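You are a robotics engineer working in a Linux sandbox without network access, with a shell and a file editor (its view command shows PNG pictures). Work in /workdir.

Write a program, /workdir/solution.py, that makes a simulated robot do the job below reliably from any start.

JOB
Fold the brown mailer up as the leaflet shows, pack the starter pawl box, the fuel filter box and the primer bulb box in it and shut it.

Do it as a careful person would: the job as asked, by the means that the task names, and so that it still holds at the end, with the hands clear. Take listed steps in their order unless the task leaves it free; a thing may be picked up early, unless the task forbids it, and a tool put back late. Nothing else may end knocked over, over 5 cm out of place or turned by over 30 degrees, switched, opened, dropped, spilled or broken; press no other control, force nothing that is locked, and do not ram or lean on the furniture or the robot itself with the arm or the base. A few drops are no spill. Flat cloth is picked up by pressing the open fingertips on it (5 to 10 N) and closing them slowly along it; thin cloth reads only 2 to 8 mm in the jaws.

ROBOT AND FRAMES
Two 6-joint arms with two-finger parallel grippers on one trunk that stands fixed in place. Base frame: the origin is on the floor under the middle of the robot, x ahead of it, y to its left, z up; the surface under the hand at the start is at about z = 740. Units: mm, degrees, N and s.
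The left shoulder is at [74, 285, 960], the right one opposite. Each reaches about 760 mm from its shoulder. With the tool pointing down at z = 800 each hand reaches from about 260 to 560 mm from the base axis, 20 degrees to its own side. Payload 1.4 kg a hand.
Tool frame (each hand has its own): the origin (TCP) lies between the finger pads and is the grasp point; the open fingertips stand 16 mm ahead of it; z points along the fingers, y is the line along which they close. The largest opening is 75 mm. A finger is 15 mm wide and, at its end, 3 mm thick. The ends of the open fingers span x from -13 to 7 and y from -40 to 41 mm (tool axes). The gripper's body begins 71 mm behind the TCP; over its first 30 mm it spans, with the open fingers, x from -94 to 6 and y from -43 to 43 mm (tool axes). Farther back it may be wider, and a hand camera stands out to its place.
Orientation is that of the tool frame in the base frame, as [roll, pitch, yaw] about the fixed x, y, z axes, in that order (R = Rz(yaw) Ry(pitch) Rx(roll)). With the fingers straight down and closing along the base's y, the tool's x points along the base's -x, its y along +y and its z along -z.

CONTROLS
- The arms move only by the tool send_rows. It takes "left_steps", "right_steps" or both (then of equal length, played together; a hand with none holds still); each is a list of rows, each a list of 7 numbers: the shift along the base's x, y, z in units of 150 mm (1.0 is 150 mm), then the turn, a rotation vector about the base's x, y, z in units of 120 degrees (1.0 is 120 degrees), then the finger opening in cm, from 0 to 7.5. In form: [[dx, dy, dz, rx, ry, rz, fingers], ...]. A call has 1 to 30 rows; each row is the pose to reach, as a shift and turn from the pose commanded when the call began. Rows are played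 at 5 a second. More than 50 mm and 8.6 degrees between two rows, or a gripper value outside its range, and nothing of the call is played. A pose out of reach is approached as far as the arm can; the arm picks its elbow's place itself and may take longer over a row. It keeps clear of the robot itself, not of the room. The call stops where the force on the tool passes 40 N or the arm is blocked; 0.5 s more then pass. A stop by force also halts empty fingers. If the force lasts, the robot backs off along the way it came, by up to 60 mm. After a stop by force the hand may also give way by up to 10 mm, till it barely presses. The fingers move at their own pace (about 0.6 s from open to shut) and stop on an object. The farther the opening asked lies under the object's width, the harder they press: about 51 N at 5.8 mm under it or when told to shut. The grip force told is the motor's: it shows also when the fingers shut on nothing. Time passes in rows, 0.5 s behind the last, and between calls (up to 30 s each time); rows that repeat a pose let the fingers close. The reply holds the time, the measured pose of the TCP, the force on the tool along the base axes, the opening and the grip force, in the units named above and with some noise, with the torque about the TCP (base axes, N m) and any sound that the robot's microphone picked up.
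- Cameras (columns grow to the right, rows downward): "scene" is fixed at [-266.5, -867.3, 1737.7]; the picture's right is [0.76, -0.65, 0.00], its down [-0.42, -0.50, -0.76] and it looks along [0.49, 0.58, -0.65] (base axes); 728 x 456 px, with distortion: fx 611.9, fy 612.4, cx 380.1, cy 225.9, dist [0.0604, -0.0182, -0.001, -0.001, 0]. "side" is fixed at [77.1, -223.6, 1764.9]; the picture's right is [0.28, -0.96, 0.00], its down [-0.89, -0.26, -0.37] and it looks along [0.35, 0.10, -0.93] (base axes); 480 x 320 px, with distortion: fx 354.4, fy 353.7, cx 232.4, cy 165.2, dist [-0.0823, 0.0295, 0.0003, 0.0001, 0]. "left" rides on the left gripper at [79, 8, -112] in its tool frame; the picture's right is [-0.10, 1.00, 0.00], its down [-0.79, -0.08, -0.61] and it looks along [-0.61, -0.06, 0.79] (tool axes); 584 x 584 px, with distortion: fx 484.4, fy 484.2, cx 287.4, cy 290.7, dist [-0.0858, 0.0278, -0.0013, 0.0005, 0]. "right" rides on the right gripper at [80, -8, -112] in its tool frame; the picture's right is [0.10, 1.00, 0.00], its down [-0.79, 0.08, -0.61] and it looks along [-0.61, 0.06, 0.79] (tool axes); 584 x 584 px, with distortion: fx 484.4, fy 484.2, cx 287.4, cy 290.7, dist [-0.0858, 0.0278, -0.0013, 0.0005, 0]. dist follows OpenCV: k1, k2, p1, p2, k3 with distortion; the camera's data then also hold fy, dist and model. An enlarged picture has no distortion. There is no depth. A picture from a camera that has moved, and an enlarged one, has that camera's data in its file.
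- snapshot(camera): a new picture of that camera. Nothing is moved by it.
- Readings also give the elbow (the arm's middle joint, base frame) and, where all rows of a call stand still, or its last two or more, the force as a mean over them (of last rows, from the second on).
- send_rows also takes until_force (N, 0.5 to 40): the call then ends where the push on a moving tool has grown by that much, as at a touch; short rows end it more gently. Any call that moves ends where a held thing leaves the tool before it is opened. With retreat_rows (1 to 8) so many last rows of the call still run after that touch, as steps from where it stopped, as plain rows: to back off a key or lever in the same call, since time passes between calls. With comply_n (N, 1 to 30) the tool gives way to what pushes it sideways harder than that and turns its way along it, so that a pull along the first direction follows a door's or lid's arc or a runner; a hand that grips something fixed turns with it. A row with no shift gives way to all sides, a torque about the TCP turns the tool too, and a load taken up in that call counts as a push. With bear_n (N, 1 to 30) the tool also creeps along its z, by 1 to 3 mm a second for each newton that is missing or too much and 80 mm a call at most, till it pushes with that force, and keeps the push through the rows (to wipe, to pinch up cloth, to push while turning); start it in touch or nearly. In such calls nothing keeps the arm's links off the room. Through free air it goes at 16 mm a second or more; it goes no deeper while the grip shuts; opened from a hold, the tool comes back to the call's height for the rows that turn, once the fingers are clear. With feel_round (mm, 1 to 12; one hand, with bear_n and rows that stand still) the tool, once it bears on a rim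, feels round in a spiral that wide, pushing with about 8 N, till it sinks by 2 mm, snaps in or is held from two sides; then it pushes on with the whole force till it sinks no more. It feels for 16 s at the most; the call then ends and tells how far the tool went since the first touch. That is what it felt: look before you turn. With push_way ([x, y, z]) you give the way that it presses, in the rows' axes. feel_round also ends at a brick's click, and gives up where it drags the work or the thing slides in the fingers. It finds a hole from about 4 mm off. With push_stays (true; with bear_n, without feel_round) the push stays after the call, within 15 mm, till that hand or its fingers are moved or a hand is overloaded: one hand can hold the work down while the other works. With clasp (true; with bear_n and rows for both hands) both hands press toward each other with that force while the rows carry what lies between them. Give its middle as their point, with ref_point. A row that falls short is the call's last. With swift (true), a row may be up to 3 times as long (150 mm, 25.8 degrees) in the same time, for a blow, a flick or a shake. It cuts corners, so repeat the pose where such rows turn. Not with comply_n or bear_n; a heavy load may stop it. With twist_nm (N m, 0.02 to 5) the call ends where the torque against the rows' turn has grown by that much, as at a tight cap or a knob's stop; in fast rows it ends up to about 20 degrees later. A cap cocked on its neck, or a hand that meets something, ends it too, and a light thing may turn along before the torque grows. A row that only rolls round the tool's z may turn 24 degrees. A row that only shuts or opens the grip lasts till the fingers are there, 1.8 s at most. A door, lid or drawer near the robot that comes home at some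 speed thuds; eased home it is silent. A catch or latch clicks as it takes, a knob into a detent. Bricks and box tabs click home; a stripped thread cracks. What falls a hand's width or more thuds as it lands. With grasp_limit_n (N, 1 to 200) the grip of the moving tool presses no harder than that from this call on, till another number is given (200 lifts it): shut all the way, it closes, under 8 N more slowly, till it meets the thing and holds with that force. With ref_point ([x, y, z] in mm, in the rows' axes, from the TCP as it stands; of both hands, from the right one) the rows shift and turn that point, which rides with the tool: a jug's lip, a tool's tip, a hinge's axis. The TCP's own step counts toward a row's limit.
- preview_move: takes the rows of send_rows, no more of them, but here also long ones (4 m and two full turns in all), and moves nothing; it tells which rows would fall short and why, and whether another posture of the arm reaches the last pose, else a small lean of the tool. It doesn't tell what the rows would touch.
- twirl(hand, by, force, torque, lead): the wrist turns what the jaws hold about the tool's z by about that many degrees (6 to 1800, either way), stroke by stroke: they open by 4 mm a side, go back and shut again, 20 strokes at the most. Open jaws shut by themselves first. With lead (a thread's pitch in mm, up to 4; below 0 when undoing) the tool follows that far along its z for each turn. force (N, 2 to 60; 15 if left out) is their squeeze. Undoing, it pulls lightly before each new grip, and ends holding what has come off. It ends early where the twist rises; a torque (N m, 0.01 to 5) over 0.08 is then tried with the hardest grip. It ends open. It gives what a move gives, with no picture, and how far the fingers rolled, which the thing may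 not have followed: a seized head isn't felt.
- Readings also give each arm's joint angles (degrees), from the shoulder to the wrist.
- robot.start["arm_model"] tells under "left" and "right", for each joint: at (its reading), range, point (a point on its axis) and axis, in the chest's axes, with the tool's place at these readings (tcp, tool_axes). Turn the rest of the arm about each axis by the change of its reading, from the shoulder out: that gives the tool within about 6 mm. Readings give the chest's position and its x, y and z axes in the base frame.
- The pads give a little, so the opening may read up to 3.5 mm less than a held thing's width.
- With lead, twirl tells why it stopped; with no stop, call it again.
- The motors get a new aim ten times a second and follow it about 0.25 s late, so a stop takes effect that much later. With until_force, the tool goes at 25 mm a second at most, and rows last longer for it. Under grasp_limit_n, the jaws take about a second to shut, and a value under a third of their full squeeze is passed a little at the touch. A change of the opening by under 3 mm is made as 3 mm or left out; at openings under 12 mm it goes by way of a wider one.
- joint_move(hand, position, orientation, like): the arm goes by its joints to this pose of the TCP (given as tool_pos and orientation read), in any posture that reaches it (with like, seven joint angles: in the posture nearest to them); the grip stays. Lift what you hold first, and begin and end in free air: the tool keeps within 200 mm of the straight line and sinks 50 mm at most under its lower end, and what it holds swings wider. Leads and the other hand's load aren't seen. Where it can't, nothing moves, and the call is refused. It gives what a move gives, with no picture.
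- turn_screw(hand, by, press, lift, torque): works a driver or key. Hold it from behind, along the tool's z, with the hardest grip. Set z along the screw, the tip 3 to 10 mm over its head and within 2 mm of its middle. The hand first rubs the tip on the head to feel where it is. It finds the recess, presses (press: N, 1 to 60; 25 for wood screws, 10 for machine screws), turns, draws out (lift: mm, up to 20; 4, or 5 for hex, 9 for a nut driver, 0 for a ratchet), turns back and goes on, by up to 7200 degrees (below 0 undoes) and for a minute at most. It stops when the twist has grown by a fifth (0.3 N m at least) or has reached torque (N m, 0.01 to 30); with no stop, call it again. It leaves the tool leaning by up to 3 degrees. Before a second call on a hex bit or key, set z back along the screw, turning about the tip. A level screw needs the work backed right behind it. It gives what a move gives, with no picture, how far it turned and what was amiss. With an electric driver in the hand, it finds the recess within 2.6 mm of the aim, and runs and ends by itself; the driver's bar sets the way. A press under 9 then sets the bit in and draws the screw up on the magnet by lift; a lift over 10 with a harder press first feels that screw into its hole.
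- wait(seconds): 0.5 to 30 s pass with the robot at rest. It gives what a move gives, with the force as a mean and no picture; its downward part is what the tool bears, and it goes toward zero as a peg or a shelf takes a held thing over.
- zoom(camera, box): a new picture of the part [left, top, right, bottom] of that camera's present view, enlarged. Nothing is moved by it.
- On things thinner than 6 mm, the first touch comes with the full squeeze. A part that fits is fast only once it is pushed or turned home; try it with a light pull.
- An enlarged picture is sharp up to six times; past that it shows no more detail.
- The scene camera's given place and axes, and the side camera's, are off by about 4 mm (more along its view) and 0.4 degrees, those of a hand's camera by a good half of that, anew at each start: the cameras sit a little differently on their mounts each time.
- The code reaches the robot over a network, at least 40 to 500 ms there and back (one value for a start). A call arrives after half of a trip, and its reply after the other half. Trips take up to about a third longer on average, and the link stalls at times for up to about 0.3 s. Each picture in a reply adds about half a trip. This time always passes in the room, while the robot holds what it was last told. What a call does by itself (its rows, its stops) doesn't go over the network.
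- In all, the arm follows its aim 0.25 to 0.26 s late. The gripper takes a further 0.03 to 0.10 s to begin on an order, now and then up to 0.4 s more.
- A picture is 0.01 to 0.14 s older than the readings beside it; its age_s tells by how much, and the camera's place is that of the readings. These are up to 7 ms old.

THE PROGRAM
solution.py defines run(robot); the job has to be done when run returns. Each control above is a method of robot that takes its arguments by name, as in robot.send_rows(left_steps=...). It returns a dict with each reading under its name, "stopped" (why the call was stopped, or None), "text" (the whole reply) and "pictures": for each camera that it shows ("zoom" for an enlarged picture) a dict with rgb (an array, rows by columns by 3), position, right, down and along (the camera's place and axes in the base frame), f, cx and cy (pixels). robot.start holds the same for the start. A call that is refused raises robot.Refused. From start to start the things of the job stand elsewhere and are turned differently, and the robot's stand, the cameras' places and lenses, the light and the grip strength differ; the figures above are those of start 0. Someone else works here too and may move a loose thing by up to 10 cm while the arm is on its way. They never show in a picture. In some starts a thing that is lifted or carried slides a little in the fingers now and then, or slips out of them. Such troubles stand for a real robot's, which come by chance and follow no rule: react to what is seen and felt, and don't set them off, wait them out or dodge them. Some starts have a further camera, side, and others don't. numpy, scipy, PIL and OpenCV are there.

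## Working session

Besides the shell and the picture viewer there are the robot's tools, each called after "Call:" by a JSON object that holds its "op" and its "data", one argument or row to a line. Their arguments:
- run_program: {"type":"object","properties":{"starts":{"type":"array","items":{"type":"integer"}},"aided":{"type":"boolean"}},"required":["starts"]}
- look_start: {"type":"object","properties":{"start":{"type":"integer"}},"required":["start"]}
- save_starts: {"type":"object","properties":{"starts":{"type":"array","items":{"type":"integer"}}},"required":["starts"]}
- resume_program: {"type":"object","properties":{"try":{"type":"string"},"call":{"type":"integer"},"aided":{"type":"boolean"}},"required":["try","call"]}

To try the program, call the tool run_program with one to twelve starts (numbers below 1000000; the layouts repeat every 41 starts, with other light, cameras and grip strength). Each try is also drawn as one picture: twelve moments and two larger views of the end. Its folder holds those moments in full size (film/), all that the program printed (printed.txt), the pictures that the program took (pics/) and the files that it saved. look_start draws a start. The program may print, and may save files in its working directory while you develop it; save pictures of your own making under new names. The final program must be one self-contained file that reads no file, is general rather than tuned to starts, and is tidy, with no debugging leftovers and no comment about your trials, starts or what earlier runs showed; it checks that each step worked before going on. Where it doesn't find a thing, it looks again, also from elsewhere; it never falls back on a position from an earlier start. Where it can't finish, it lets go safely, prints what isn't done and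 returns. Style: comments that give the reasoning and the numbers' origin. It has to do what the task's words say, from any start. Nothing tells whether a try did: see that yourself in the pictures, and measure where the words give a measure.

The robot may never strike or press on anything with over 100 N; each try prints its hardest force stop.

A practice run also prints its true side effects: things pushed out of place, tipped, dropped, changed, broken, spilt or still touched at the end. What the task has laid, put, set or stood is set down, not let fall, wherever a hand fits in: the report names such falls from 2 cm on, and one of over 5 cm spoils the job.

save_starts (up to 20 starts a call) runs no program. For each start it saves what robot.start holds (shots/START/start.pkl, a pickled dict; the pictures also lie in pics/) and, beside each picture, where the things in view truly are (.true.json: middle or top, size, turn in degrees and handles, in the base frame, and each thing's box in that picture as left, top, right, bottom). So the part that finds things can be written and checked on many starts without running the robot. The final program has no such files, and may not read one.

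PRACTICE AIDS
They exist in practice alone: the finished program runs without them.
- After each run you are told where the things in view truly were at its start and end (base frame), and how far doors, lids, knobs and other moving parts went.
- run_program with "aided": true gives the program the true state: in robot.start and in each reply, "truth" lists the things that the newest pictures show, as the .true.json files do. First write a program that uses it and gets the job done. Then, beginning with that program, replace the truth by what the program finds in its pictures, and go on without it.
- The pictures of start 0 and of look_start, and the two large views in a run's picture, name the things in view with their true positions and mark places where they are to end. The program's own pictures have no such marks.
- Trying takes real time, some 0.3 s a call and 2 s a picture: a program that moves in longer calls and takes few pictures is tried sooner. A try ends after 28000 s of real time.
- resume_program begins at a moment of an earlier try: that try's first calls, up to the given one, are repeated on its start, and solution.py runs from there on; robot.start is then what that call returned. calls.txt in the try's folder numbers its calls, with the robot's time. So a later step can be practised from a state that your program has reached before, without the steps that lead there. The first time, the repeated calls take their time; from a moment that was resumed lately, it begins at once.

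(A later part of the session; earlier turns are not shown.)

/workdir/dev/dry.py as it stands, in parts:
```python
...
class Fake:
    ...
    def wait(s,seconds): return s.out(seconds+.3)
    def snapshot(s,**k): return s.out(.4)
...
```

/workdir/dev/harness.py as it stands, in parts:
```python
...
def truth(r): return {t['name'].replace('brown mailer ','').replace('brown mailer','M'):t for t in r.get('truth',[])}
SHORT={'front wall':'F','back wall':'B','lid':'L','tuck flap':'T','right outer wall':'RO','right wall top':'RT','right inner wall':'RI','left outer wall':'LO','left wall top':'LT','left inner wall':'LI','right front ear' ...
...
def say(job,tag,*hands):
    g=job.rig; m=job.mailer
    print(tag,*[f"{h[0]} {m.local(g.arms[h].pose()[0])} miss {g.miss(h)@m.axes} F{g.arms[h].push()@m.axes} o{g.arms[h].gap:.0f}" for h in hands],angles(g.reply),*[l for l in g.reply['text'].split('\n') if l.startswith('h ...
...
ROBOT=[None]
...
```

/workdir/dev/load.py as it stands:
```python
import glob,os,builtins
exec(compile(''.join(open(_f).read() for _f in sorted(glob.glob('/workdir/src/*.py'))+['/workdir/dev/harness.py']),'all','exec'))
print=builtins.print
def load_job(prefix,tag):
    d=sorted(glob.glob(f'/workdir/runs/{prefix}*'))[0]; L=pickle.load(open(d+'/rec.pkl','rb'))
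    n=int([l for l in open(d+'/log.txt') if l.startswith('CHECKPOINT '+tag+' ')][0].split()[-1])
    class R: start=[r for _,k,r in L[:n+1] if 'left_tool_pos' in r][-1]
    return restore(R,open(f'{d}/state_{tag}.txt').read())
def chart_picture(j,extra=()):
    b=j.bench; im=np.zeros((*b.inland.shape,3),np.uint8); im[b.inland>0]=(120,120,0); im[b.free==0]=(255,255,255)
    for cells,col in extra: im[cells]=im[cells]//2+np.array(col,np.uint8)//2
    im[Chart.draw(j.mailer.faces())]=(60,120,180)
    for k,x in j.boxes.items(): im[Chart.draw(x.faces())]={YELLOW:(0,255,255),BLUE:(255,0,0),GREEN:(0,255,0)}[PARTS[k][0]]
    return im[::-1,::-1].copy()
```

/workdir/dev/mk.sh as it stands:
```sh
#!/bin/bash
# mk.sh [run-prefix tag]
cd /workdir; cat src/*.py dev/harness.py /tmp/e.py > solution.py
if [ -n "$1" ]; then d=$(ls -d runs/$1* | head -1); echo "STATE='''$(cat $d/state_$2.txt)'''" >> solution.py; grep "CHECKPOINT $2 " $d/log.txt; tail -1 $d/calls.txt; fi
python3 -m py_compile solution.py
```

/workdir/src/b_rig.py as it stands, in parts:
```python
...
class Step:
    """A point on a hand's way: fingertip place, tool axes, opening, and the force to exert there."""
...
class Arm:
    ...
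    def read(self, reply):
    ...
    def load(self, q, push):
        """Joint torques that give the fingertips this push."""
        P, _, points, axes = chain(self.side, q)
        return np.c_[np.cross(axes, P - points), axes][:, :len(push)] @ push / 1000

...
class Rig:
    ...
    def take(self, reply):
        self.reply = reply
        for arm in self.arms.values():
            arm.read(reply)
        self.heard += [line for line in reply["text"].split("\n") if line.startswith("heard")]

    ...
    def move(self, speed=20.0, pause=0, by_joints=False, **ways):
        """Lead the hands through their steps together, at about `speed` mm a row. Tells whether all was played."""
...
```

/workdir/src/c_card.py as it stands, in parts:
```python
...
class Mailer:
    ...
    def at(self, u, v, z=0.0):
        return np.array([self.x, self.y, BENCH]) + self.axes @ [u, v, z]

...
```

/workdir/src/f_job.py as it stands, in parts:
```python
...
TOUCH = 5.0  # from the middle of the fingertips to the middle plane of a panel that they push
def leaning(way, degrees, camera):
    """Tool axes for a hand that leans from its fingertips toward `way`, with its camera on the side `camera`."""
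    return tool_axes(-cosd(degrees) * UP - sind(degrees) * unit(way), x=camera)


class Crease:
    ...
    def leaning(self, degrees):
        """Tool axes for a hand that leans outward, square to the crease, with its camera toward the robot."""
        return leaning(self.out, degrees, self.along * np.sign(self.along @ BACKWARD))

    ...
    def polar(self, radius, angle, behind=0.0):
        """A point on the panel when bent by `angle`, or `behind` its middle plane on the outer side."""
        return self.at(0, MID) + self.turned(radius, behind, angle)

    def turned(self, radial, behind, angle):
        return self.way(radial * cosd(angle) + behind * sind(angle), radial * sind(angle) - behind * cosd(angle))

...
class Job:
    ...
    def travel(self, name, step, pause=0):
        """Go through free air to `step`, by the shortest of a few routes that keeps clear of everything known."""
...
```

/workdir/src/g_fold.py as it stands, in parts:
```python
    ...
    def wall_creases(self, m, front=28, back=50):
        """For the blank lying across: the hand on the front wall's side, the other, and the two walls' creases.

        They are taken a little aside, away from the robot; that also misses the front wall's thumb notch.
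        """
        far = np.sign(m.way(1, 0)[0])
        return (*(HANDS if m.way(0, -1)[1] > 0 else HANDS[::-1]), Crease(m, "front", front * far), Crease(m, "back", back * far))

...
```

```bash
cd /workdir; grep -l "roll 255" runs/06*/log.txt | tail -2; f=$(grep -l "roll 255" runs/06[5-9]*/log.txt | tail -1); grep -B12 -A8 -m1 "roll 255" $f | sed -E 's/\[ +/[/g; s/  +/ /g; s/, 74[12]\]/]/; s/ t0//; s/ (RT|RI|Rw|Lw|LT|LI|RO|LO|T|L|LBe|RBe)=-?[01]\.[0-9]//g' | cut -c1-190
```

```text
runs/062_start2/log.txt
runs/068_start2/log.txt
scoop 20 l [-174. -3.3 66.4] miss [7.2 -3.3 5.2] F[1.2 0.2 1.3] o70 M[395, 5] -91.0 F=90.1 RO=89.6 RT=86.5 RI=92.8 LO=15.1 LT=12.1 LI=11.2 RFe=89.5 LFe=86.6 LBe=78.5
scoop 26 l [-173.2 -2.5 78.5] miss [0.5 -2.5 3.6] F[1.7 0.4 0.7] o70 M[396, 5] -91.0 F=90.1 RO=89.6 RT=86.5 RI=92.8 LO=19.2 LT=10.6 LI=9.4 RFe=89.5 LFe=86.6 LBe=78.5
up l [-85.6 -3. 131.2] miss [1.2 -3. -1.4] F[0.7 0.1 -0.4] o70 M[396, 5] -91.0 F=90.1 RO=89.6 RT=86.5 RI=92.8 LO=80.4 LT=6.6 LI=5.8 RFe=89.5 LFe=88.9 LBe=88.4
back l [-206.5 -1.6 122.2] miss [0.3 -1.6 -0.1] F[-0.4 0.1 0.3] o70 M[395, 5] -91.0 F=90.1 B=87.6 RO=89.6 RT=86.5 RI=92.8 LO=36.9 RFe=89.5
travel left -0.5 1 [36. 24.6]
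up l [-110.7 -25.6 98.2] miss [-0.4 -1.6 -0.1] F[1.4 0.4 -0.9] o30 M[395, 5] -91.0 F=90.2 RO=89.6 RT=86.5 RI=92.8 LO=87.6 LT=4.1 LI=3.2 RFe=89.5 LFe=89.4 LBe=89.3
roll 110 l [-95.5 -26.3 97.9] miss [2. -2.3 0.8] F[2.2 0.5 -1.8] o40 M[395, 5] -91.0 F=90.2 RO=89.6 RT=86.5 RI=92.8 LO=90.4 LT=12.3 LI=10.5 RFe=89.5 LFe=90.0 LBe=90.0
roll 130 l [-81.3 -26.6 89.5] miss [1.2 -2.6 0.3] F[2.8 0.8 -2.6] o40 M[395, 5] -91.0 F=90.2 RO=89.6 RT=86.5 RI=92.8 LO=90.4 LT=28.3 LI=13.8 RFe=89.5 LFe=90.0 LBe=90.0
roll 150 l [-77.8 -27.7 71.8] miss [2.2 -3.7 1.3] F[2.5 1.4 -4.1] o58 M[395, 5] -91.0 F=90.2 RO=89.6 RT=86.5 RI=92.8 LO=90.4 LT=47.9 LI=13.3 RFe=89.5 LFe=90.0 LBe=90.0
roll 180 l [-77.9 -27. 48.7] miss [-1.6 -3. -3.4] F[-0.6 -0.5 -1.8] o58 M[395, 5] -91.0 F=90.2 RO=89.6 RT=86.5 RI=92.8 LO=88.4 LT=87.4 LI=11.5 RFe=89.5 LFe=89.4 LBe=89.3
roll 205 l [-80.8 -26.1 41.3] miss [-3.1 -2.1 -1.8] F[-1.1 -0.2 -2.1] o49 M[395, 5] -91.0 F=90.2 RO=89.6 RT=86.5 RI=92.8 LO=86.2 LT=85.7 LI=38.3 RFe=89.5 LFe=89.3 LBe=89.1
roll 230 l [-88.1 -26.1 33.5] miss [-5.4 -2.1 -0.6] F[-1.4 -0.3 -0.6] o38 M[395, 5] -91.0 F=90.2 RO=89.6 RT=86.5 RI=92.8 LO=88.8 LT=98.1 LI=50.7 RFe=89.5 LFe=89.4 LBe=89.4
roll 255 l [-89.1 -25.2 30. ] miss [1.3 -1.2 1.7] F[-1.9 -0. 0.3] o24 M[395, 5] -91.0 F=90.2 RO=89.6 RT=86.5 RI=92.8 LO=89.1 LT=98.1 LI=62.7 RFe=89.5 LFe=89.5 LBe=89.4
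CHECKPOINT nearL clock 606.6 calls 34
pinched G32.7 o14.6 l [-89.8 -26.1 29.4] miss [4.5 -2.1 9.4] F[0.8 2.4 -6.8] o15 M[395, 5] -91.0 F=90.2 RO=89.6 RT=86.5 RI=92.8 LO=90.4 LT=73.7 LI=96.9 RFe=89.5 LFe=90.0 LBe=90.0
NEAR BODY left -0.7417154369439629
slid l [-89.9 -27.2 25.6] miss [4.4 -3.2 5.6] F[0.4 1.6 -31.3] o14 M[395, 5] -91.0 F=90.2 RO=89.6 RT=86.5 RI=92.8 LO=90.3 LT=72.5 LI=99.3 RFe=89.5 LFe=89.8 LBe=89.8
released l [-87.8 -25.9 30.5] miss [2.1 1.3 4.9] F[-0.2 0.1 0.3] o24 M[395, 5] -91.0 F=90.3 RO=89.6 RT=86.5 RI=92.8 LO=88.5 LT=71.5 LI=89.1 RFe=89.5 LFe=89.4 LBe=89.4
above l [-87.5 -15.8 81.8] miss [0.4 -0.6 -0.2] F[-0.1 -0. 0. ] o0 M[395, 5] -90.0 F=90.3 RO=89.6 RT=86.5 RI=92.8 LO=51.4 LT=53.8 LI=57.0 RFe=89.5 LFe=86.9 LBe=84.9
pressed l [-85.3 -14.3 68.6] miss [2.6 1. 2.6] F[0.1 0.7 -18.6] o0 M[395, 5] -90.0 F=90.3 RO=89.6 RT=86.5 RI=92.8 LO=51.0 LT=52.0 LI=67.6 RFe=89.5 LFe=86.9 LBe=85.3
travel left 0.0 1 [0.3 124.4]
```

```bash
cd /workdir; for s in 41 44 48; do grep -E "^squeezed|^sweep 48 13" runs/083_start$s/log.txt | sed -E 's/\[ +/[/g; s/  +/ /g; s/, 74[12]\]/]/; s/ t0//; s/ (RT|RI|Rw|Lw|LT|LI|RO|LO|T|LBe|RBe|RFe|LFe)=[-0-9.]+//g' | cut -c1-200; done; python3 - <<'E'
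exec(open('/workdir/dev/load.py').read())
L=pickle.load(open('/workdir/runs/083_start44/rec.pkl','rb'))
for i in list(range(186,200))+list(range(203,217))+list(range(243,272)):
    n,k,r=L[i]; T=truth(r)
    print(i,n,len(k.get('left_steps',k.get('right_steps',[]))),r.get('clock'),*[f"{SHORT[x]}={T[x]['now']}" for x in ('front wall','back wall','lid','left back ear','left front ear') if x in T])
E
```

```text
sweep 48 134 M185 lag -1.7 at 136 l [-27.9 -29.5 34.1] miss [0.1 -2.8 -5.4] F[-0. 3.8 -1. ] o0 M[359, 24] 180.0 F=134.3
sweep 48 135 M165 lag 5.3 at 128 r [-47.2 31.3 41.2] miss [2.8 5.2 2.2] F[-0.4 -5.7 -2.9] o0 M[354, 23] 180.0 F=67.7 B=122.5 L=-8.5
squeezed l [-17.5 -21.6 34.4] miss [2.5 -4.2 4.6] F[-1.5 11. -12.2] o0 r [-18.2 21.4 31.8] miss [1.8 4. 1.9] F[-1.2 -10.3 -11.7] o0 M[357, 25] -180.0 F=142.3 B=141.0
squeezed l [-18.4 -21.2 33.8] miss [1.6 -3.8 4. ] F[-1.3 10.6 -12.1] o0 r [-17.1 20.3 33.9] miss [2.9 2.9 4.1] F[-1.6 -10. -11.3] o0 M[358, 26] -179.0 F=142.4 B=141.1
sweep 48 134 M211 lag -2.0 at 137 r [27.6 -28.6 34.7] miss [-0.4 -1.8 -4.8] F[-0. 3.4 -1.2] o0 M[392, -41] 0.0 F=132.8
sweep 48 135 M126 lag 5.0 at 129 l [47.9 30.6 41.5] miss [-2.1 4.5 2.6] F[0.5 -5.3 -2.1] o0 M[393, -42] 0.0 F=67.4 B=120.8 L=-6.0
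squeezed l [16.2 21.9 30.4] miss [-3.8 4.4 0.5] F[1.6 -9.9 -10.8] o0 r [17.5 -22.2 35.2] miss [-2.5 -4.7 5.4] F[0.7 10. -12.5] o0 M[399, -45] 0.0 F=142.0 B=140.8 L=0.5
squeezed l [18. 19.9 31.6] miss [-2. 2.5 1.7] F[1.1 -8.7 -11.2] o0 r [17.8 -21.5 34.9] miss [-2.2 -4.1 5. ] F[1.8 10.4 -12. ] o0 M[400, -47] 0.0 F=142.3 B=141.3 L=0.5
sweep 48 134 M212 lag -2.2 at 137 l [-28.8 -29.7 33.3] miss [-0.8 -2.9 -6.2] F[-0.5 4.6 -0.5] o0 M[371, 28] -176.0 F=131.1
sweep 48 135 M178 lag 3.1 at 131 r [-44.9 31.6 37.8] miss [5.1 5.5 -1.2] F[-2. -7.2 -1.6] o0 M[371, 28] -176.0 F=65.8 B=121.8 L=-7.9
squeezed l [-17.1 -21.4 32.8] miss [2.9 -4. 2.9] F[-2.1 11.5 -11.3] o0 r [-17. 22.4 30.2] miss [3. 4.9 0.4] F[-1.8 -10.5 -10.9] o0 M[377, 32] -176.0 F=142.2 B=140.5 L=0.7
186 send_rows 16 382.2 F=67.4 B=57.2 L=0.2 LFe=0.0
187 send_rows 20 387.4 F=67.4 B=57.2 L=0.2 LBe=0.0 LFe=0.0
188 send_rows 3 388.9 F=67.4 B=57.2 L=0.2 LBe=0.0 LFe=0.0
189 send_rows 3 390.3 F=70.2 B=63.4 L=0.3 LBe=0.0 LFe=0.0
190 send_rows 2 391.6 F=85.5 B=80.3 L=0.3 LBe=0.0 LFe=0.0
191 send_rows 2 392.8 F=100.3 B=93.5 L=0.3 LBe=0.0 LFe=0.0
192 send_rows 2 394.2 F=114.7 B=109.4 L=0.3 LBe=0.0 LFe=0.0
193 send_rows 2 395.4 F=131.5 B=125.0 L=0.3 LBe=0.0 LFe=0.0
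194 send_rows 2 396.8 F=138.5 B=137.3 L=0.5 LBe=-1.9 LFe=-2.9
195 send_rows 2 398.1 F=142.0 B=140.8 L=0.5 LBe=-7.1 LFe=-9.2
196 send_rows 15 401.9 F=79.3 B=73.6 L=0.5 LBe=-0.7 LFe=-0.8
197 send_rows 21 407.1 F=79.3 B=73.6 L=0.5 LFe=-0.8
198 send_rows 17 411.5 F=79.3 B=73.6 L=0.5 LBe=-0.7 LFe=-0.8
199 snapshot 0 None F=79.3 B=73.6 L=0.5 LBe=-0.7 LFe=-0.8
203 send_rows 16 418.6 F=79.3 B=73.6 LFe=-0.8
204 send_rows 13 422.5 F=79.3 B=73.6 L=0.5 LBe=-0.7 LFe=-0.8
205 send_rows 3 424.1 F=79.3 B=73.6 L=0.5 LBe=-0.7 LFe=-0.8
206 send_rows 3 425.6 F=79.3 B=73.6 L=0.5 LBe=-0.7 LFe=-0.8
207 send_rows 2 426.9 F=87.0 B=83.2 L=0.5 LBe=-0.7 LFe=-0.8
208 send_rows 2 428.1 F=100.7 B=97.0 L=0.5 LBe=-0.7 LFe=-0.8
209 send_rows 2 429.4 F=114.8 B=112.0 L=0.5 LBe=-0.7 LFe=-0.8
210 send_rows 2 430.6 F=132.9 B=129.7 L=0.5 LBe=-0.7 LFe=-0.8
211 send_rows 2 431.9 F=139.0 B=138.0 L=0.5 LBe=-2.8 LFe=-3.7
212 send_rows 2 433.1 F=142.3 B=141.3 L=0.5 LBe=-8.2 LFe=-10.0
213 send_rows 15 436.9 F=82.0 B=78.1 L=0.5 LBe=-0.6 LFe=-0.7
214 send_rows 21 442.1 F=82.0 B=78.1 L=0.5 LFe=-0.7
215 send_rows 17 446.6 F=82.0 B=78.1 L=0.5 LBe=-0.6 LFe=-0.7
216 snapshot 0 None F=82.0 B=78.1 L=0.5 LBe=-0.6 LFe=-0.7
243 send_rows 3 495.1 F=79.6 B=74.1 L=0.6 LFe=-0.7
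244 send_rows 4 498.0 F=89.8 B=73.2 L=0.6 LFe=-0.7
245 send_rows 4 499.6 F=90.6 B=73.2 L=0.6 LFe=-0.7
246 send_rows 20 504.6 F=90.8 B=73.2 LBe=-0.6
247 send_rows 3 506.0 F=90.8 B=73.2 LBe=-0.6
248 send_rows 2 507.3 F=90.8 LBe=1.1 LFe=-0.7
249 send_rows 2 508.6 F=91.0 LBe=18.8 LFe=-0.7
250 send_rows 2 509.8 F=92.8 LBe=44.0 LFe=-0.7
251 send_rows 2 511.0 F=91.0 LBe=66.8 LFe=-0.7
252 send_rows 2 512.4 F=91.0 B=78.5 LBe=86.2 LFe=-0.7
253 send_rows 3 514.0 F=91.0 B=75.3 LBe=108.3 LFe=-0.7
254 send_rows 3 515.5 F=91.0 B=70.9 LBe=131.8 LFe=-0.7
255 send_rows 3 517.0 F=91.0 B=63.2 L=0.6 LBe=152.2 LFe=-0.7
256 send_rows 10 519.8 F=91.0 LBe=78.2 LFe=-0.7
257 send_rows 10 522.9 F=91.1 B=63.2 LFe=-0.7
258 send_rows 3 524.4 F=91.1 LBe=78.2 LFe=-0.7
259 send_rows 2 525.6 F=91.1 LBe=78.2 LFe=11.7
260 send_rows 2 527.0 F=91.1 LBe=78.2 LFe=30.2
261 send_rows 2 528.2 F=91.1 LBe=78.2 LFe=44.0
262 send_rows 2 529.5 F=91.1 LBe=78.2 LFe=63.5
263 send_rows 2 530.8 F=91.1 LBe=78.2 LFe=83.2
264 send_rows 2 532.0 F=91.1 B=63.2 LBe=78.2 LFe=110.1
265 send_rows 2 533.4 F=91.1 B=63.2 LBe=78.2 LFe=140.8
266 send_rows 2 534.6 F=91.1 B=63.2 LBe=78.2 LFe=168.5
267 send_rows 9 537.3 F=91.1 LBe=78.2 LFe=86.9
268 send_rows 25 543.3 F=91.2 B=63.2 L=0.6 LBe=78.2 LFe=86.9
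269 send_rows 9 546.5 F=82.2 B=63.2 L=0.6 LBe=78.2 LFe=86.9
270 send_rows 7 548.9 LBe=78.2 LFe=86.9
271 snapshot 0 None LBe=78.2 LFe=86.9
```

```bash
cd /workdir; cat > /tmp/e.py <<'E'
def experiment(robot,j,g,m):
    ROBOT[0]=robot; robot.snapshot(camera='side')
    near,far,c,b=j.wall_creases(m,20,20); K={near:c,far:b}
    for n,k in K.items(): j.travel(n,Step(k.at(90,45),k.leaning(55),0))
    g.move(**{n:Step(k.polar(48,42,12)) for n,k in K.items()})
    def go(path,speed=12):
        g.move(**{n:[Step(k.polar(48,a,TOUCH),k.leaning(np.interp(a,[70,130],[55,70])),push=k.turned(0,-f,a)) for a,f in path] for n,k in K.items()},speed=speed)
    for dwell in (0,0,15,0,0,30,0):
        go(((70,1),(100,3),(130,5),(142,8),(150,13))); say(j,'max')
        if dwell: g.take(robot.wait(seconds=dwell))
        go(((145,5),(120,3),(95,1),(65,0)),14); say(j,f'dwell {dwell}')
    g.take(robot.wait(seconds=30)); say(j,'later')
    g.take(robot.wait(seconds=30)); say(j,'later')
E
dev/mk.sh 083_start44 s1
```

```text
CHECKPOINT s1 clock 446.6 calls 217
389 788.6 s snapshot
```

Call:
{"op": "resume_program", "data": {
  "try": "083_start44",
  "call": 217,
  "aided": true
}}

```text
start 44: the program ran to its end; ended at 607 s after 23 calls; force stops 0; side effects: none; picture: runs/084_start44/film.png
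truly, at the start (base frame, mm): brown mailer middle [440.0, -225.0, 741.0], turned -58.0 degrees; starter pawl box middle [491.0, 197.0, 751.0], turned -70.0 degrees; brown mailer inside top [443.0, -223.0, 743.0], turned -58.0 degrees; fuel filter box middle [394.0, 303.0, 752.0], turned -64.0 degrees; primer bulb box middle [600.0, -518.0, 750.0], turned -67.0 degrees; brown mailer front wall middle [366.0, -271.0, 741.0], turned to 0.0 degrees (shut 90.0, open 0.0); brown mailer left front ear middle [303.0, -169.0, 741.0], turned to -0.0 degrees (shut 90.0, open 0.0); brown mailer left outer wall middle [371.0, -114.0, 741.0], turned to -0.0 degrees (shut 90.0, open 0.0); brown mailer right front ear middle [430.0, -372.0, 741.0], turned to -0.0 degrees (shut 90.0, open 0.0); brown mailer left wall top middle [353.0, -85.0, 741.0], turned to 0.0 degrees (shut 90.0, open 0.0); brown mailer left inner wall middle [335.0, -56.0, 741.0], turned to 0.0 degrees (shut 90.0, open 0.0); brown mailer right outer wall middle [509.0, -335.0, 741.0], turned to -0.0 degrees (shut 90.0, open 0.0); brown mailer back wall middle [515.0, -178.0, 741.0], turned to -0.0 degrees (shut 90.0, open 0.0); brown mailer left back ear middle [450.0, -77.0, 741.0], turned to 0.0 degrees (shut 90.0, open 0.0); brown mailer right wall top middle [527.0, -365.0, 741.0], turned to 0.0 degrees (shut 90.0, open 0.0); brown mailer right back ear middle [577.0, -281.0, 741.0], turned to 0.0 degrees (shut 90.0, open 0.0)
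truly, at the end (base frame, mm): brown mailer middle [388.0, -47.0, 741.0], turned 1.0 degrees; starter pawl box middle [614.0, 242.0, 751.0], turned -46.0 degrees; brown mailer inside top [388.0, -43.0, 743.0], turned 1.0 degrees; fuel filter box middle [456.0, 481.0, 752.0], turned 5.0 degrees; primer bulb box middle [600.0, -518.0, 750.0], turned -67.0 degrees; brown mailer back wall middle [388.0, 10.0, 773.0], turned to 87.9 degrees (shut 90.0, open 0.0); brown mailer front wall middle [389.0, -104.0, 773.0], turned to 89.6 degrees (shut 90.0, open 0.0); brown mailer lid middle [388.0, 13.0, 859.0], turned to 0.6 degrees (shut 90.0, open 0.0); brown mailer right back ear middle [507.0, 17.0, 771.0], turned to -13.2 degrees (shut 90.0, open 0.0); brown mailer right front ear middle [508.0, -110.0, 772.0], turned to -16.4 degrees (shut 90.0, open 0.0); brown mailer right lid wing middle [498.0, 15.0, 860.0], turned to -1.3 degrees (shut 90.0, open 0.0); brown mailer right outer wall middle [518.0, -46.0, 742.0], turned to 0.0 degrees (shut 90.0, open 0.0); brown mailer left front ear middle [270.0, -112.0, 772.0], turned to -16.5 degrees (shut 90.0, open 0.0); brown mailer tuck flap middle [388.0, 16.0, 942.0], turned to -1.3 degrees (shut 90.0, open 0.0); brown mailer left back ear middle [269.0, 15.0, 771.0], turned to -13.2 degrees (shut 90.0, open 0.0); brown mailer left lid wing middle [278.0, 12.0, 860.0], turned to -1.3 degrees (shut 90.0, open 0.0)
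truly, parts that move: brown mailer front wall turns from 90 (shut) to 0 (open) degrees: 0 at the start, 0 to 149.9 on the way, 89.6 at the end; brown mailer left front ear turns from 90 (shut) to 0 (open) degrees: -0 at the start, -33.3 to -0 on the way, -16.5 at the end; brown mailer left outer wall turns from 90 (shut) to 0 (open) degrees: -0 at the start, -2.1 to -0 on the way, -2.1 at the end; brown mailer right front ear turns from 90 (shut) to 0 (open) degrees: -0 at the start, -33.2 to -0 on the way, -16.4 at the end; brown mailer left wall top turns from 90 (shut) to 0 (open) degrees: 0 at the start, 0 to 0.1 on the way, 0.1 at the end; brown mailer left inner wall turns from 90 (shut) to 0 (open) degrees: 0 at the start, 0 to 0 on the way, 0 at the end; brown mailer right outer wall turns from 90 (shut) to 0 (open) degrees: -0 at the start, -0 to -0 on the way, 0 at the end; brown mailer back wall turns from 90 (shut) to 0 (open) degrees: -0 at the start, -0 to 147.9 on the way, 87.9 at the end
```

```bash
cd /workdir; ls; wc -l src/*.py dev/*; cat dev/mk.sh; cat dev/harness.py; cat dev/lg.sh; ls runs | tail -8
```

```text
__pycache__
bak
dev
pics
runs
shots
solution.py
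src
start0
    201 src/a_geo.py
    224 src/b_rig.py
     99 src/c_card.py
    253 src/d_cam.py
    210 src/e_box.py
    263 src/f_job.py
     98 src/fa_plan.py
    336 src/g_fold.py
    110 src/h_lid.py
    184 src/i_pack.py
    158 src/k_run.py
     29 dev/apex.py
  19353 dev/cal.pkl
     29 dev/cal1.py
     30 dev/cal2.py
     46 dev/cal3.py
     28 dev/cal4.py
     49 dev/clear.py
     29 dev/common.py
     39 dev/dry.py
     17 dev/e_roll.py
     34 dev/e_scoop.py
      7 dev/geo.py
    111 dev/harness.py
     17 dev/kin.py
     23 dev/kp.py
     14 dev/kp2.py
     18 dev/lay.py
      3 dev/lg.sh
    116 dev/lib0.py
     14 dev/load.py
      5 dev/mk.sh
     23 dev/mont.py
     11 dev/plot.py
  19600 dev/rect.png
      3 dev/show.sh
     79 dev/vis.py
  41863 total
#!/bin/bash
# mk.sh [run-prefix tag]
cd /workdir; cat src/*.py dev/harness.py /tmp/e.py > solution.py
if [ -n "$1" ]; then d=$(ls -d runs/$1* | head -1); echo "STATE='''$(cat $d/state_$2.txt)'''" >> solution.py; grep "CHECKPOINT $2 " $d/log.txt; tail -1 $d/calls.txt; fi
python3 -m py_compile solution.py


# ======== development harness
import pickle, base64, zlib, time
np.set_printoptions(precision=1, suppress=True, linewidth=200)
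def print(*a):
    with open('log.txt','a') as f: f.write(' '.join(str(x) for x in a)+'\n')
def truth(r): return {t['name'].replace('brown mailer ','').replace('brown mailer','M'):t for t in r.get('truth',[])}
SHORT={'front wall':'F','back wall':'B','lid':'L','tuck flap':'T','right outer wall':'RO','right wall top':'RT','right inner wall':'RI','left outer wall':'LO','left wall top':'LT','left inner wall':'LI','right front ear':'RFe','right back ear':'RBe','left front ear':'LFe','left back ear':'LBe','right lid wing':'Rw','left lid wing':'Lw'}
def angles(r):
    t=truth(r); m=t.get('M',{})
    return f"M{[int(x) for x in m.get('centre',[])]} {m.get('yaw')} t{m.get('tilt')} "+' '.join(f"{SHORT[k]}={t[k]['now']:.1f}" for k in SHORT if k in t and abs(t[k]['now'])>0.4)
class Rec:
    def __init__(s,robot): s._r=robot; s.start=robot.start; s.Refused=robot.Refused; s.log=[('start',{},robot.start)]
    def __getattr__(s,n):
        if n.startswith('__'): raise AttributeError(n)
        def f(**k):
            r=getattr(s._r,n)(**k); s.log.append((n,k,r)); return r
        return f
    def save(s): pickle.dump(s.log,open('rec.pkl','wb'))
def true_mailer(r,old=None):
    t=truth(r); m=t['M']; M=Mailer(*m['centre'][:2],m['yaw'],old and old.angles)
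    for k,n in NAMES.items():
        if k in t: M.angles[n]=t[k]['now']
    return M
NAMES={'front wall':'front','back wall':'back','lid':'lid','tuck flap':'tuck','right outer wall':'outerR','right wall top':'topR','right inner wall':'innerR','left outer wall':'outerL','left wall top':'topL','left inner wall':'innerL','right front ear':'frontearR','right back ear':'backearR','left front ear':'frontearL','left back ear':'backearL','right lid wing':'wingR','left lid wing':'wingL'}
def dump(job,tag):
    r=job.rig.robot; job.rig.robot=None; rep=job.rig.reply; job.rig.reply=None
    def flat(o):
        if isinstance(o,(Rig,Arm,ArmModel,Step,Mailer,Sample,Job,Stance,Box,Bench)): return {'__c':type(o).__name__,**{k:flat(v) for k,v in o.__dict__.items()}}
        if isinstance(o,dict): return {k:flat(v) for k,v in o.items()}
        if isinstance(o,(list,tuple)): return type(o)(flat(v) for v in o)
        return o
    open(f'state_{tag}.txt','w').write(base64.b85encode(zlib.compress(pickle.dumps(flat(job)))).decode())
    job.rig.robot=r; job.rig.reply=rep; print('CHECKPOINT',tag,'clock',rep['clock'],'calls',len(r.log)-1)
def restore(robot,text):
    def un(o):
        if isinstance(o,dict) and '__c' in o:
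            x=object.__new__(globals()[o['__c']]); x.__dict__.update({k:un(v) for k,v in o.items() if k!='__c'}); return x
        if isinstance(o,dict): return {k:un(v) for k,v in o.items()}
        if isinstance(o,(list,tuple)): return type(o)(un(v) for v in o)
        return o
    job=un(pickle.loads(zlib.decompress(base64.b85decode(text)))); fresh=Job(robot)
    for k,v in fresh.__dict__.items(): job.__dict__.setdefault(k,v)
    for k,v in fresh.rig.__dict__.items(): job.rig.__dict__.setdefault(k,v)
    for a in job.rig.arms.values(): a.step.push=np.r_[a.step.push,0,0,0][:6]
    job.rig.robot=robot; job.rig.reply=robot.start; return job
def say(job,tag,*hands):
    g=job.rig; m=job.mailer
    print(tag,*[f"{h[0]} {m.local(g.arms[h].pose()[0])} miss {g.miss(h)@m.axes} F{g.arms[h].push()@m.axes} o{g.arms[h].gap:.0f}" for h in hands],angles(g.reply),*[l for l in g.reply['text'].split('\n') if l.startswith('heard')])
def peek(job,X,half=70,cam='scene'):
    v=View(PICS[cam]); c=v.project(X); H,W=v.rgb.shape[:2]; hw=half*W/H; c=np.clip(c,[hw,half],[W-hw,H-half])
    return job.rig.robot.zoom(camera=cam,box=[int(c[0]-hw),int(c[1]-half),int(c[0]+hw),int(c[1]+half)])
Job.note=lambda j,tag,*h: say(j,tag,*h)
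FING=np.array([(0,2,-5,5),(-6,4,-22,10),(-8,9,-45,14),(-32,10,-52,13),(-10,13,-70,16),(-45,13,-70,16),(-80,13,-76,14)],float)
BODY=np.array([(-10,30,-92,17),(-10,-30,-92,17),(-78,30,-92,17),(-78,-30,-92,17),(-44,25,-95,21),(-44,-25,-95,21),(-82,0,-112,16),(-44,0,-125,30),(-44,0,-160,30),(20,2,-138,6),(50,5,-138,6),(86,8,-137,16)],float)
def balls(side,q,op):
    P,R,pts,ax=chain(side,q)
    b=np.vstack([(FING+[0,op/2,0,0])*[1,s,1,1] for s in(1,-1)]+[BODY*[1,side,1,1]])
    return np.vstack([P+b[:,:3]@R.T,pts[4],pts[4]+68*ax[4],pts[3],(pts[3]+pts[4])/2]),np.r_[b[:,3],36,33,42,36]
def armgap(ql,ol,qr,orr,fingers=True):
    c1,r1=balls(1,ql,ol); c2,r2=balls(-1,qr,orr); D=np.linalg.norm(c1[:,None]-c2,axis=2)-r1[:,None]-r2
    if not fingers: D[:14,:14]=999; D[[0,1,7,8]]=999; D[:,[0,1,7,8]]=999
    return D.min()
def posed(name,P,R,op,push=(0,0,0),finger=0):
    a=Arm(name); a.model=ArmModel(a.side,np.zeros(23)); q=inverse(a.side,np.asarray(P,float)-finger*op/2*R[:,1],R)
    return None if q is None else (q,q+a.load(q,np.asarray(push,float))*(1/STIFFNESS+ArmModel(1).flex),op)
def report(l,r):
    if l is None or r is None: return 'unreachable'
    return f"margin {margin(l[0]):.0f}/{margin(l[1]):.0f} {margin(r[0]):.0f}/{margin(r[1]):.0f} body {body_clearance(1,l[1]):.0f} {body_clearance(-1,r[1]):.0f} gap real {armgap(l[0],l[2],r[0],r[2]):.0f} cmd {armgap(l[1],l[2],r[1],r[2],False):.0f}"
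PICS={}
def run(robot):
    robot=Rec(robot)
    try:
        if 'STATE' in globals():
            j=restore(robot,STATE); PICS['scene']=robot.snapshot(camera='scene')['pictures']['scene']
        else: j=Job(robot); PICS['scene']=robot.start['pictures']['scene']
        Rig.note=lambda g,tag,*h: say(j,tag,*h)
        experiment(robot,j,j.rig,j.mailer)
    except Exception:
        import traceback; print(traceback.format_exc()[-900:]); print(robot.log[-1][2]['text'][:400])
    for n,k,r in robot.log:
        r.pop('pictures',None) if n!='start' else None
    pickle.dump(OBS,open('obs.pkl','wb'))
    robot.save()
def look(j,tag='',cam='side'):
    j.rig.robot.snapshot(camera=cam); j.rig.take(j.rig.robot.wait(seconds=.5)); j.mailer=true_mailer(j.rig.reply,j.mailer); say(j,tag)
def adopt(j):
    for n,a in j.rig.arms.items(): a.read(j.rig.reply)
Job.log=lambda j,*a: print(*[np.round(x,1) if isinstance(x,(float,list,np.ndarray)) else x for x in a])

OBS=[]
_fit_mailer=fit_mailer
def fit_mailer(evidence,mailer,flaps):
    t0=time.process_time(); log=ROBOT[0].log; T={}
    for n,k,r in log[-len(evidence):]: T.update(truth(r))
    tr={n:T[k]['now'] for k,n in NAMES.items() if k in T}; tp=[*T['M']['centre'][:2],T['M']['yaw']] if 'M' in T else None
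    OBS.append(dict(call=len(log)-1,prior=(mailer.place(),dict(mailer.angles)),flaps=flaps,truth=(tp,tr),ev=[(e.view.C,e.view.R,e.view.K,e.view.dist,zlib.compress((e.known+e.inside).astype(np.uint8).tobytes())) for e in evidence]))
    m=_fit_mailer(evidence,mailer,flaps)
    d=lambda a,b: np.r_[a[0]-b[0],a[1]-b[1],wrap(a[2]-b[2])]
    print('OBS',len(log)-1,f't{log[-1][2].get("clock",0):.0f}',np.r_[m.x,m.y,wrap(m.yaw)],'moved',d(m.place(),mailer.place()),'err',d(m.place(),tp) if tp else None,f'fit {m.fit:.3f} cpu {time.process_time()-t0:.1f}',*[f'{f} {m.angles[f]:.0f}/{tr.get(f,np.nan):.0f}' for f in PANELS if f in flaps or abs(m.angles[f]-tr.get(f,m.angles[f]))>12])
    return m
ROBOT=[None]
def stages_from(j,first=0,last=99,tries=3):
    ROBOT[0]=j.rig.robot
    for k,(what,stage) in enumerate(j.stages()):
        if first<=k<=last:
            print('STAGE',k,what,'clock',j.rig.reply['clock'])
            if not j.attempt(what,stage,tries): print('FAILED',k,what); return False
            dump(j,f's{k}')
    print('DONE',j.rig.reply['clock']); return True
#!/bin/bash
# lg.sh run start from-pattern count [drop-keys]
grep -v "^travel" $(ls -d /workdir/runs/$1_start$2)/log.txt | grep -A$4 -m1 -E "$3" | sed -E 's/\[ +/[/g; s/  +/ /g; s/, 74[12]\]/]/; s/ t0//; s/ (RT|RI|Rw|Lw|LT|LI|RO|LO|T|L|LBe|RBe)=-?[01]\.[0-9]//g' | sed -E "s/ (${5:-zz})=[-0-9.]+//g" | cut -c1-${6:-190}
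082_start51
082_start52
082_start53
083_start41
083_start44
083_start48
083_start51
084_start44
```

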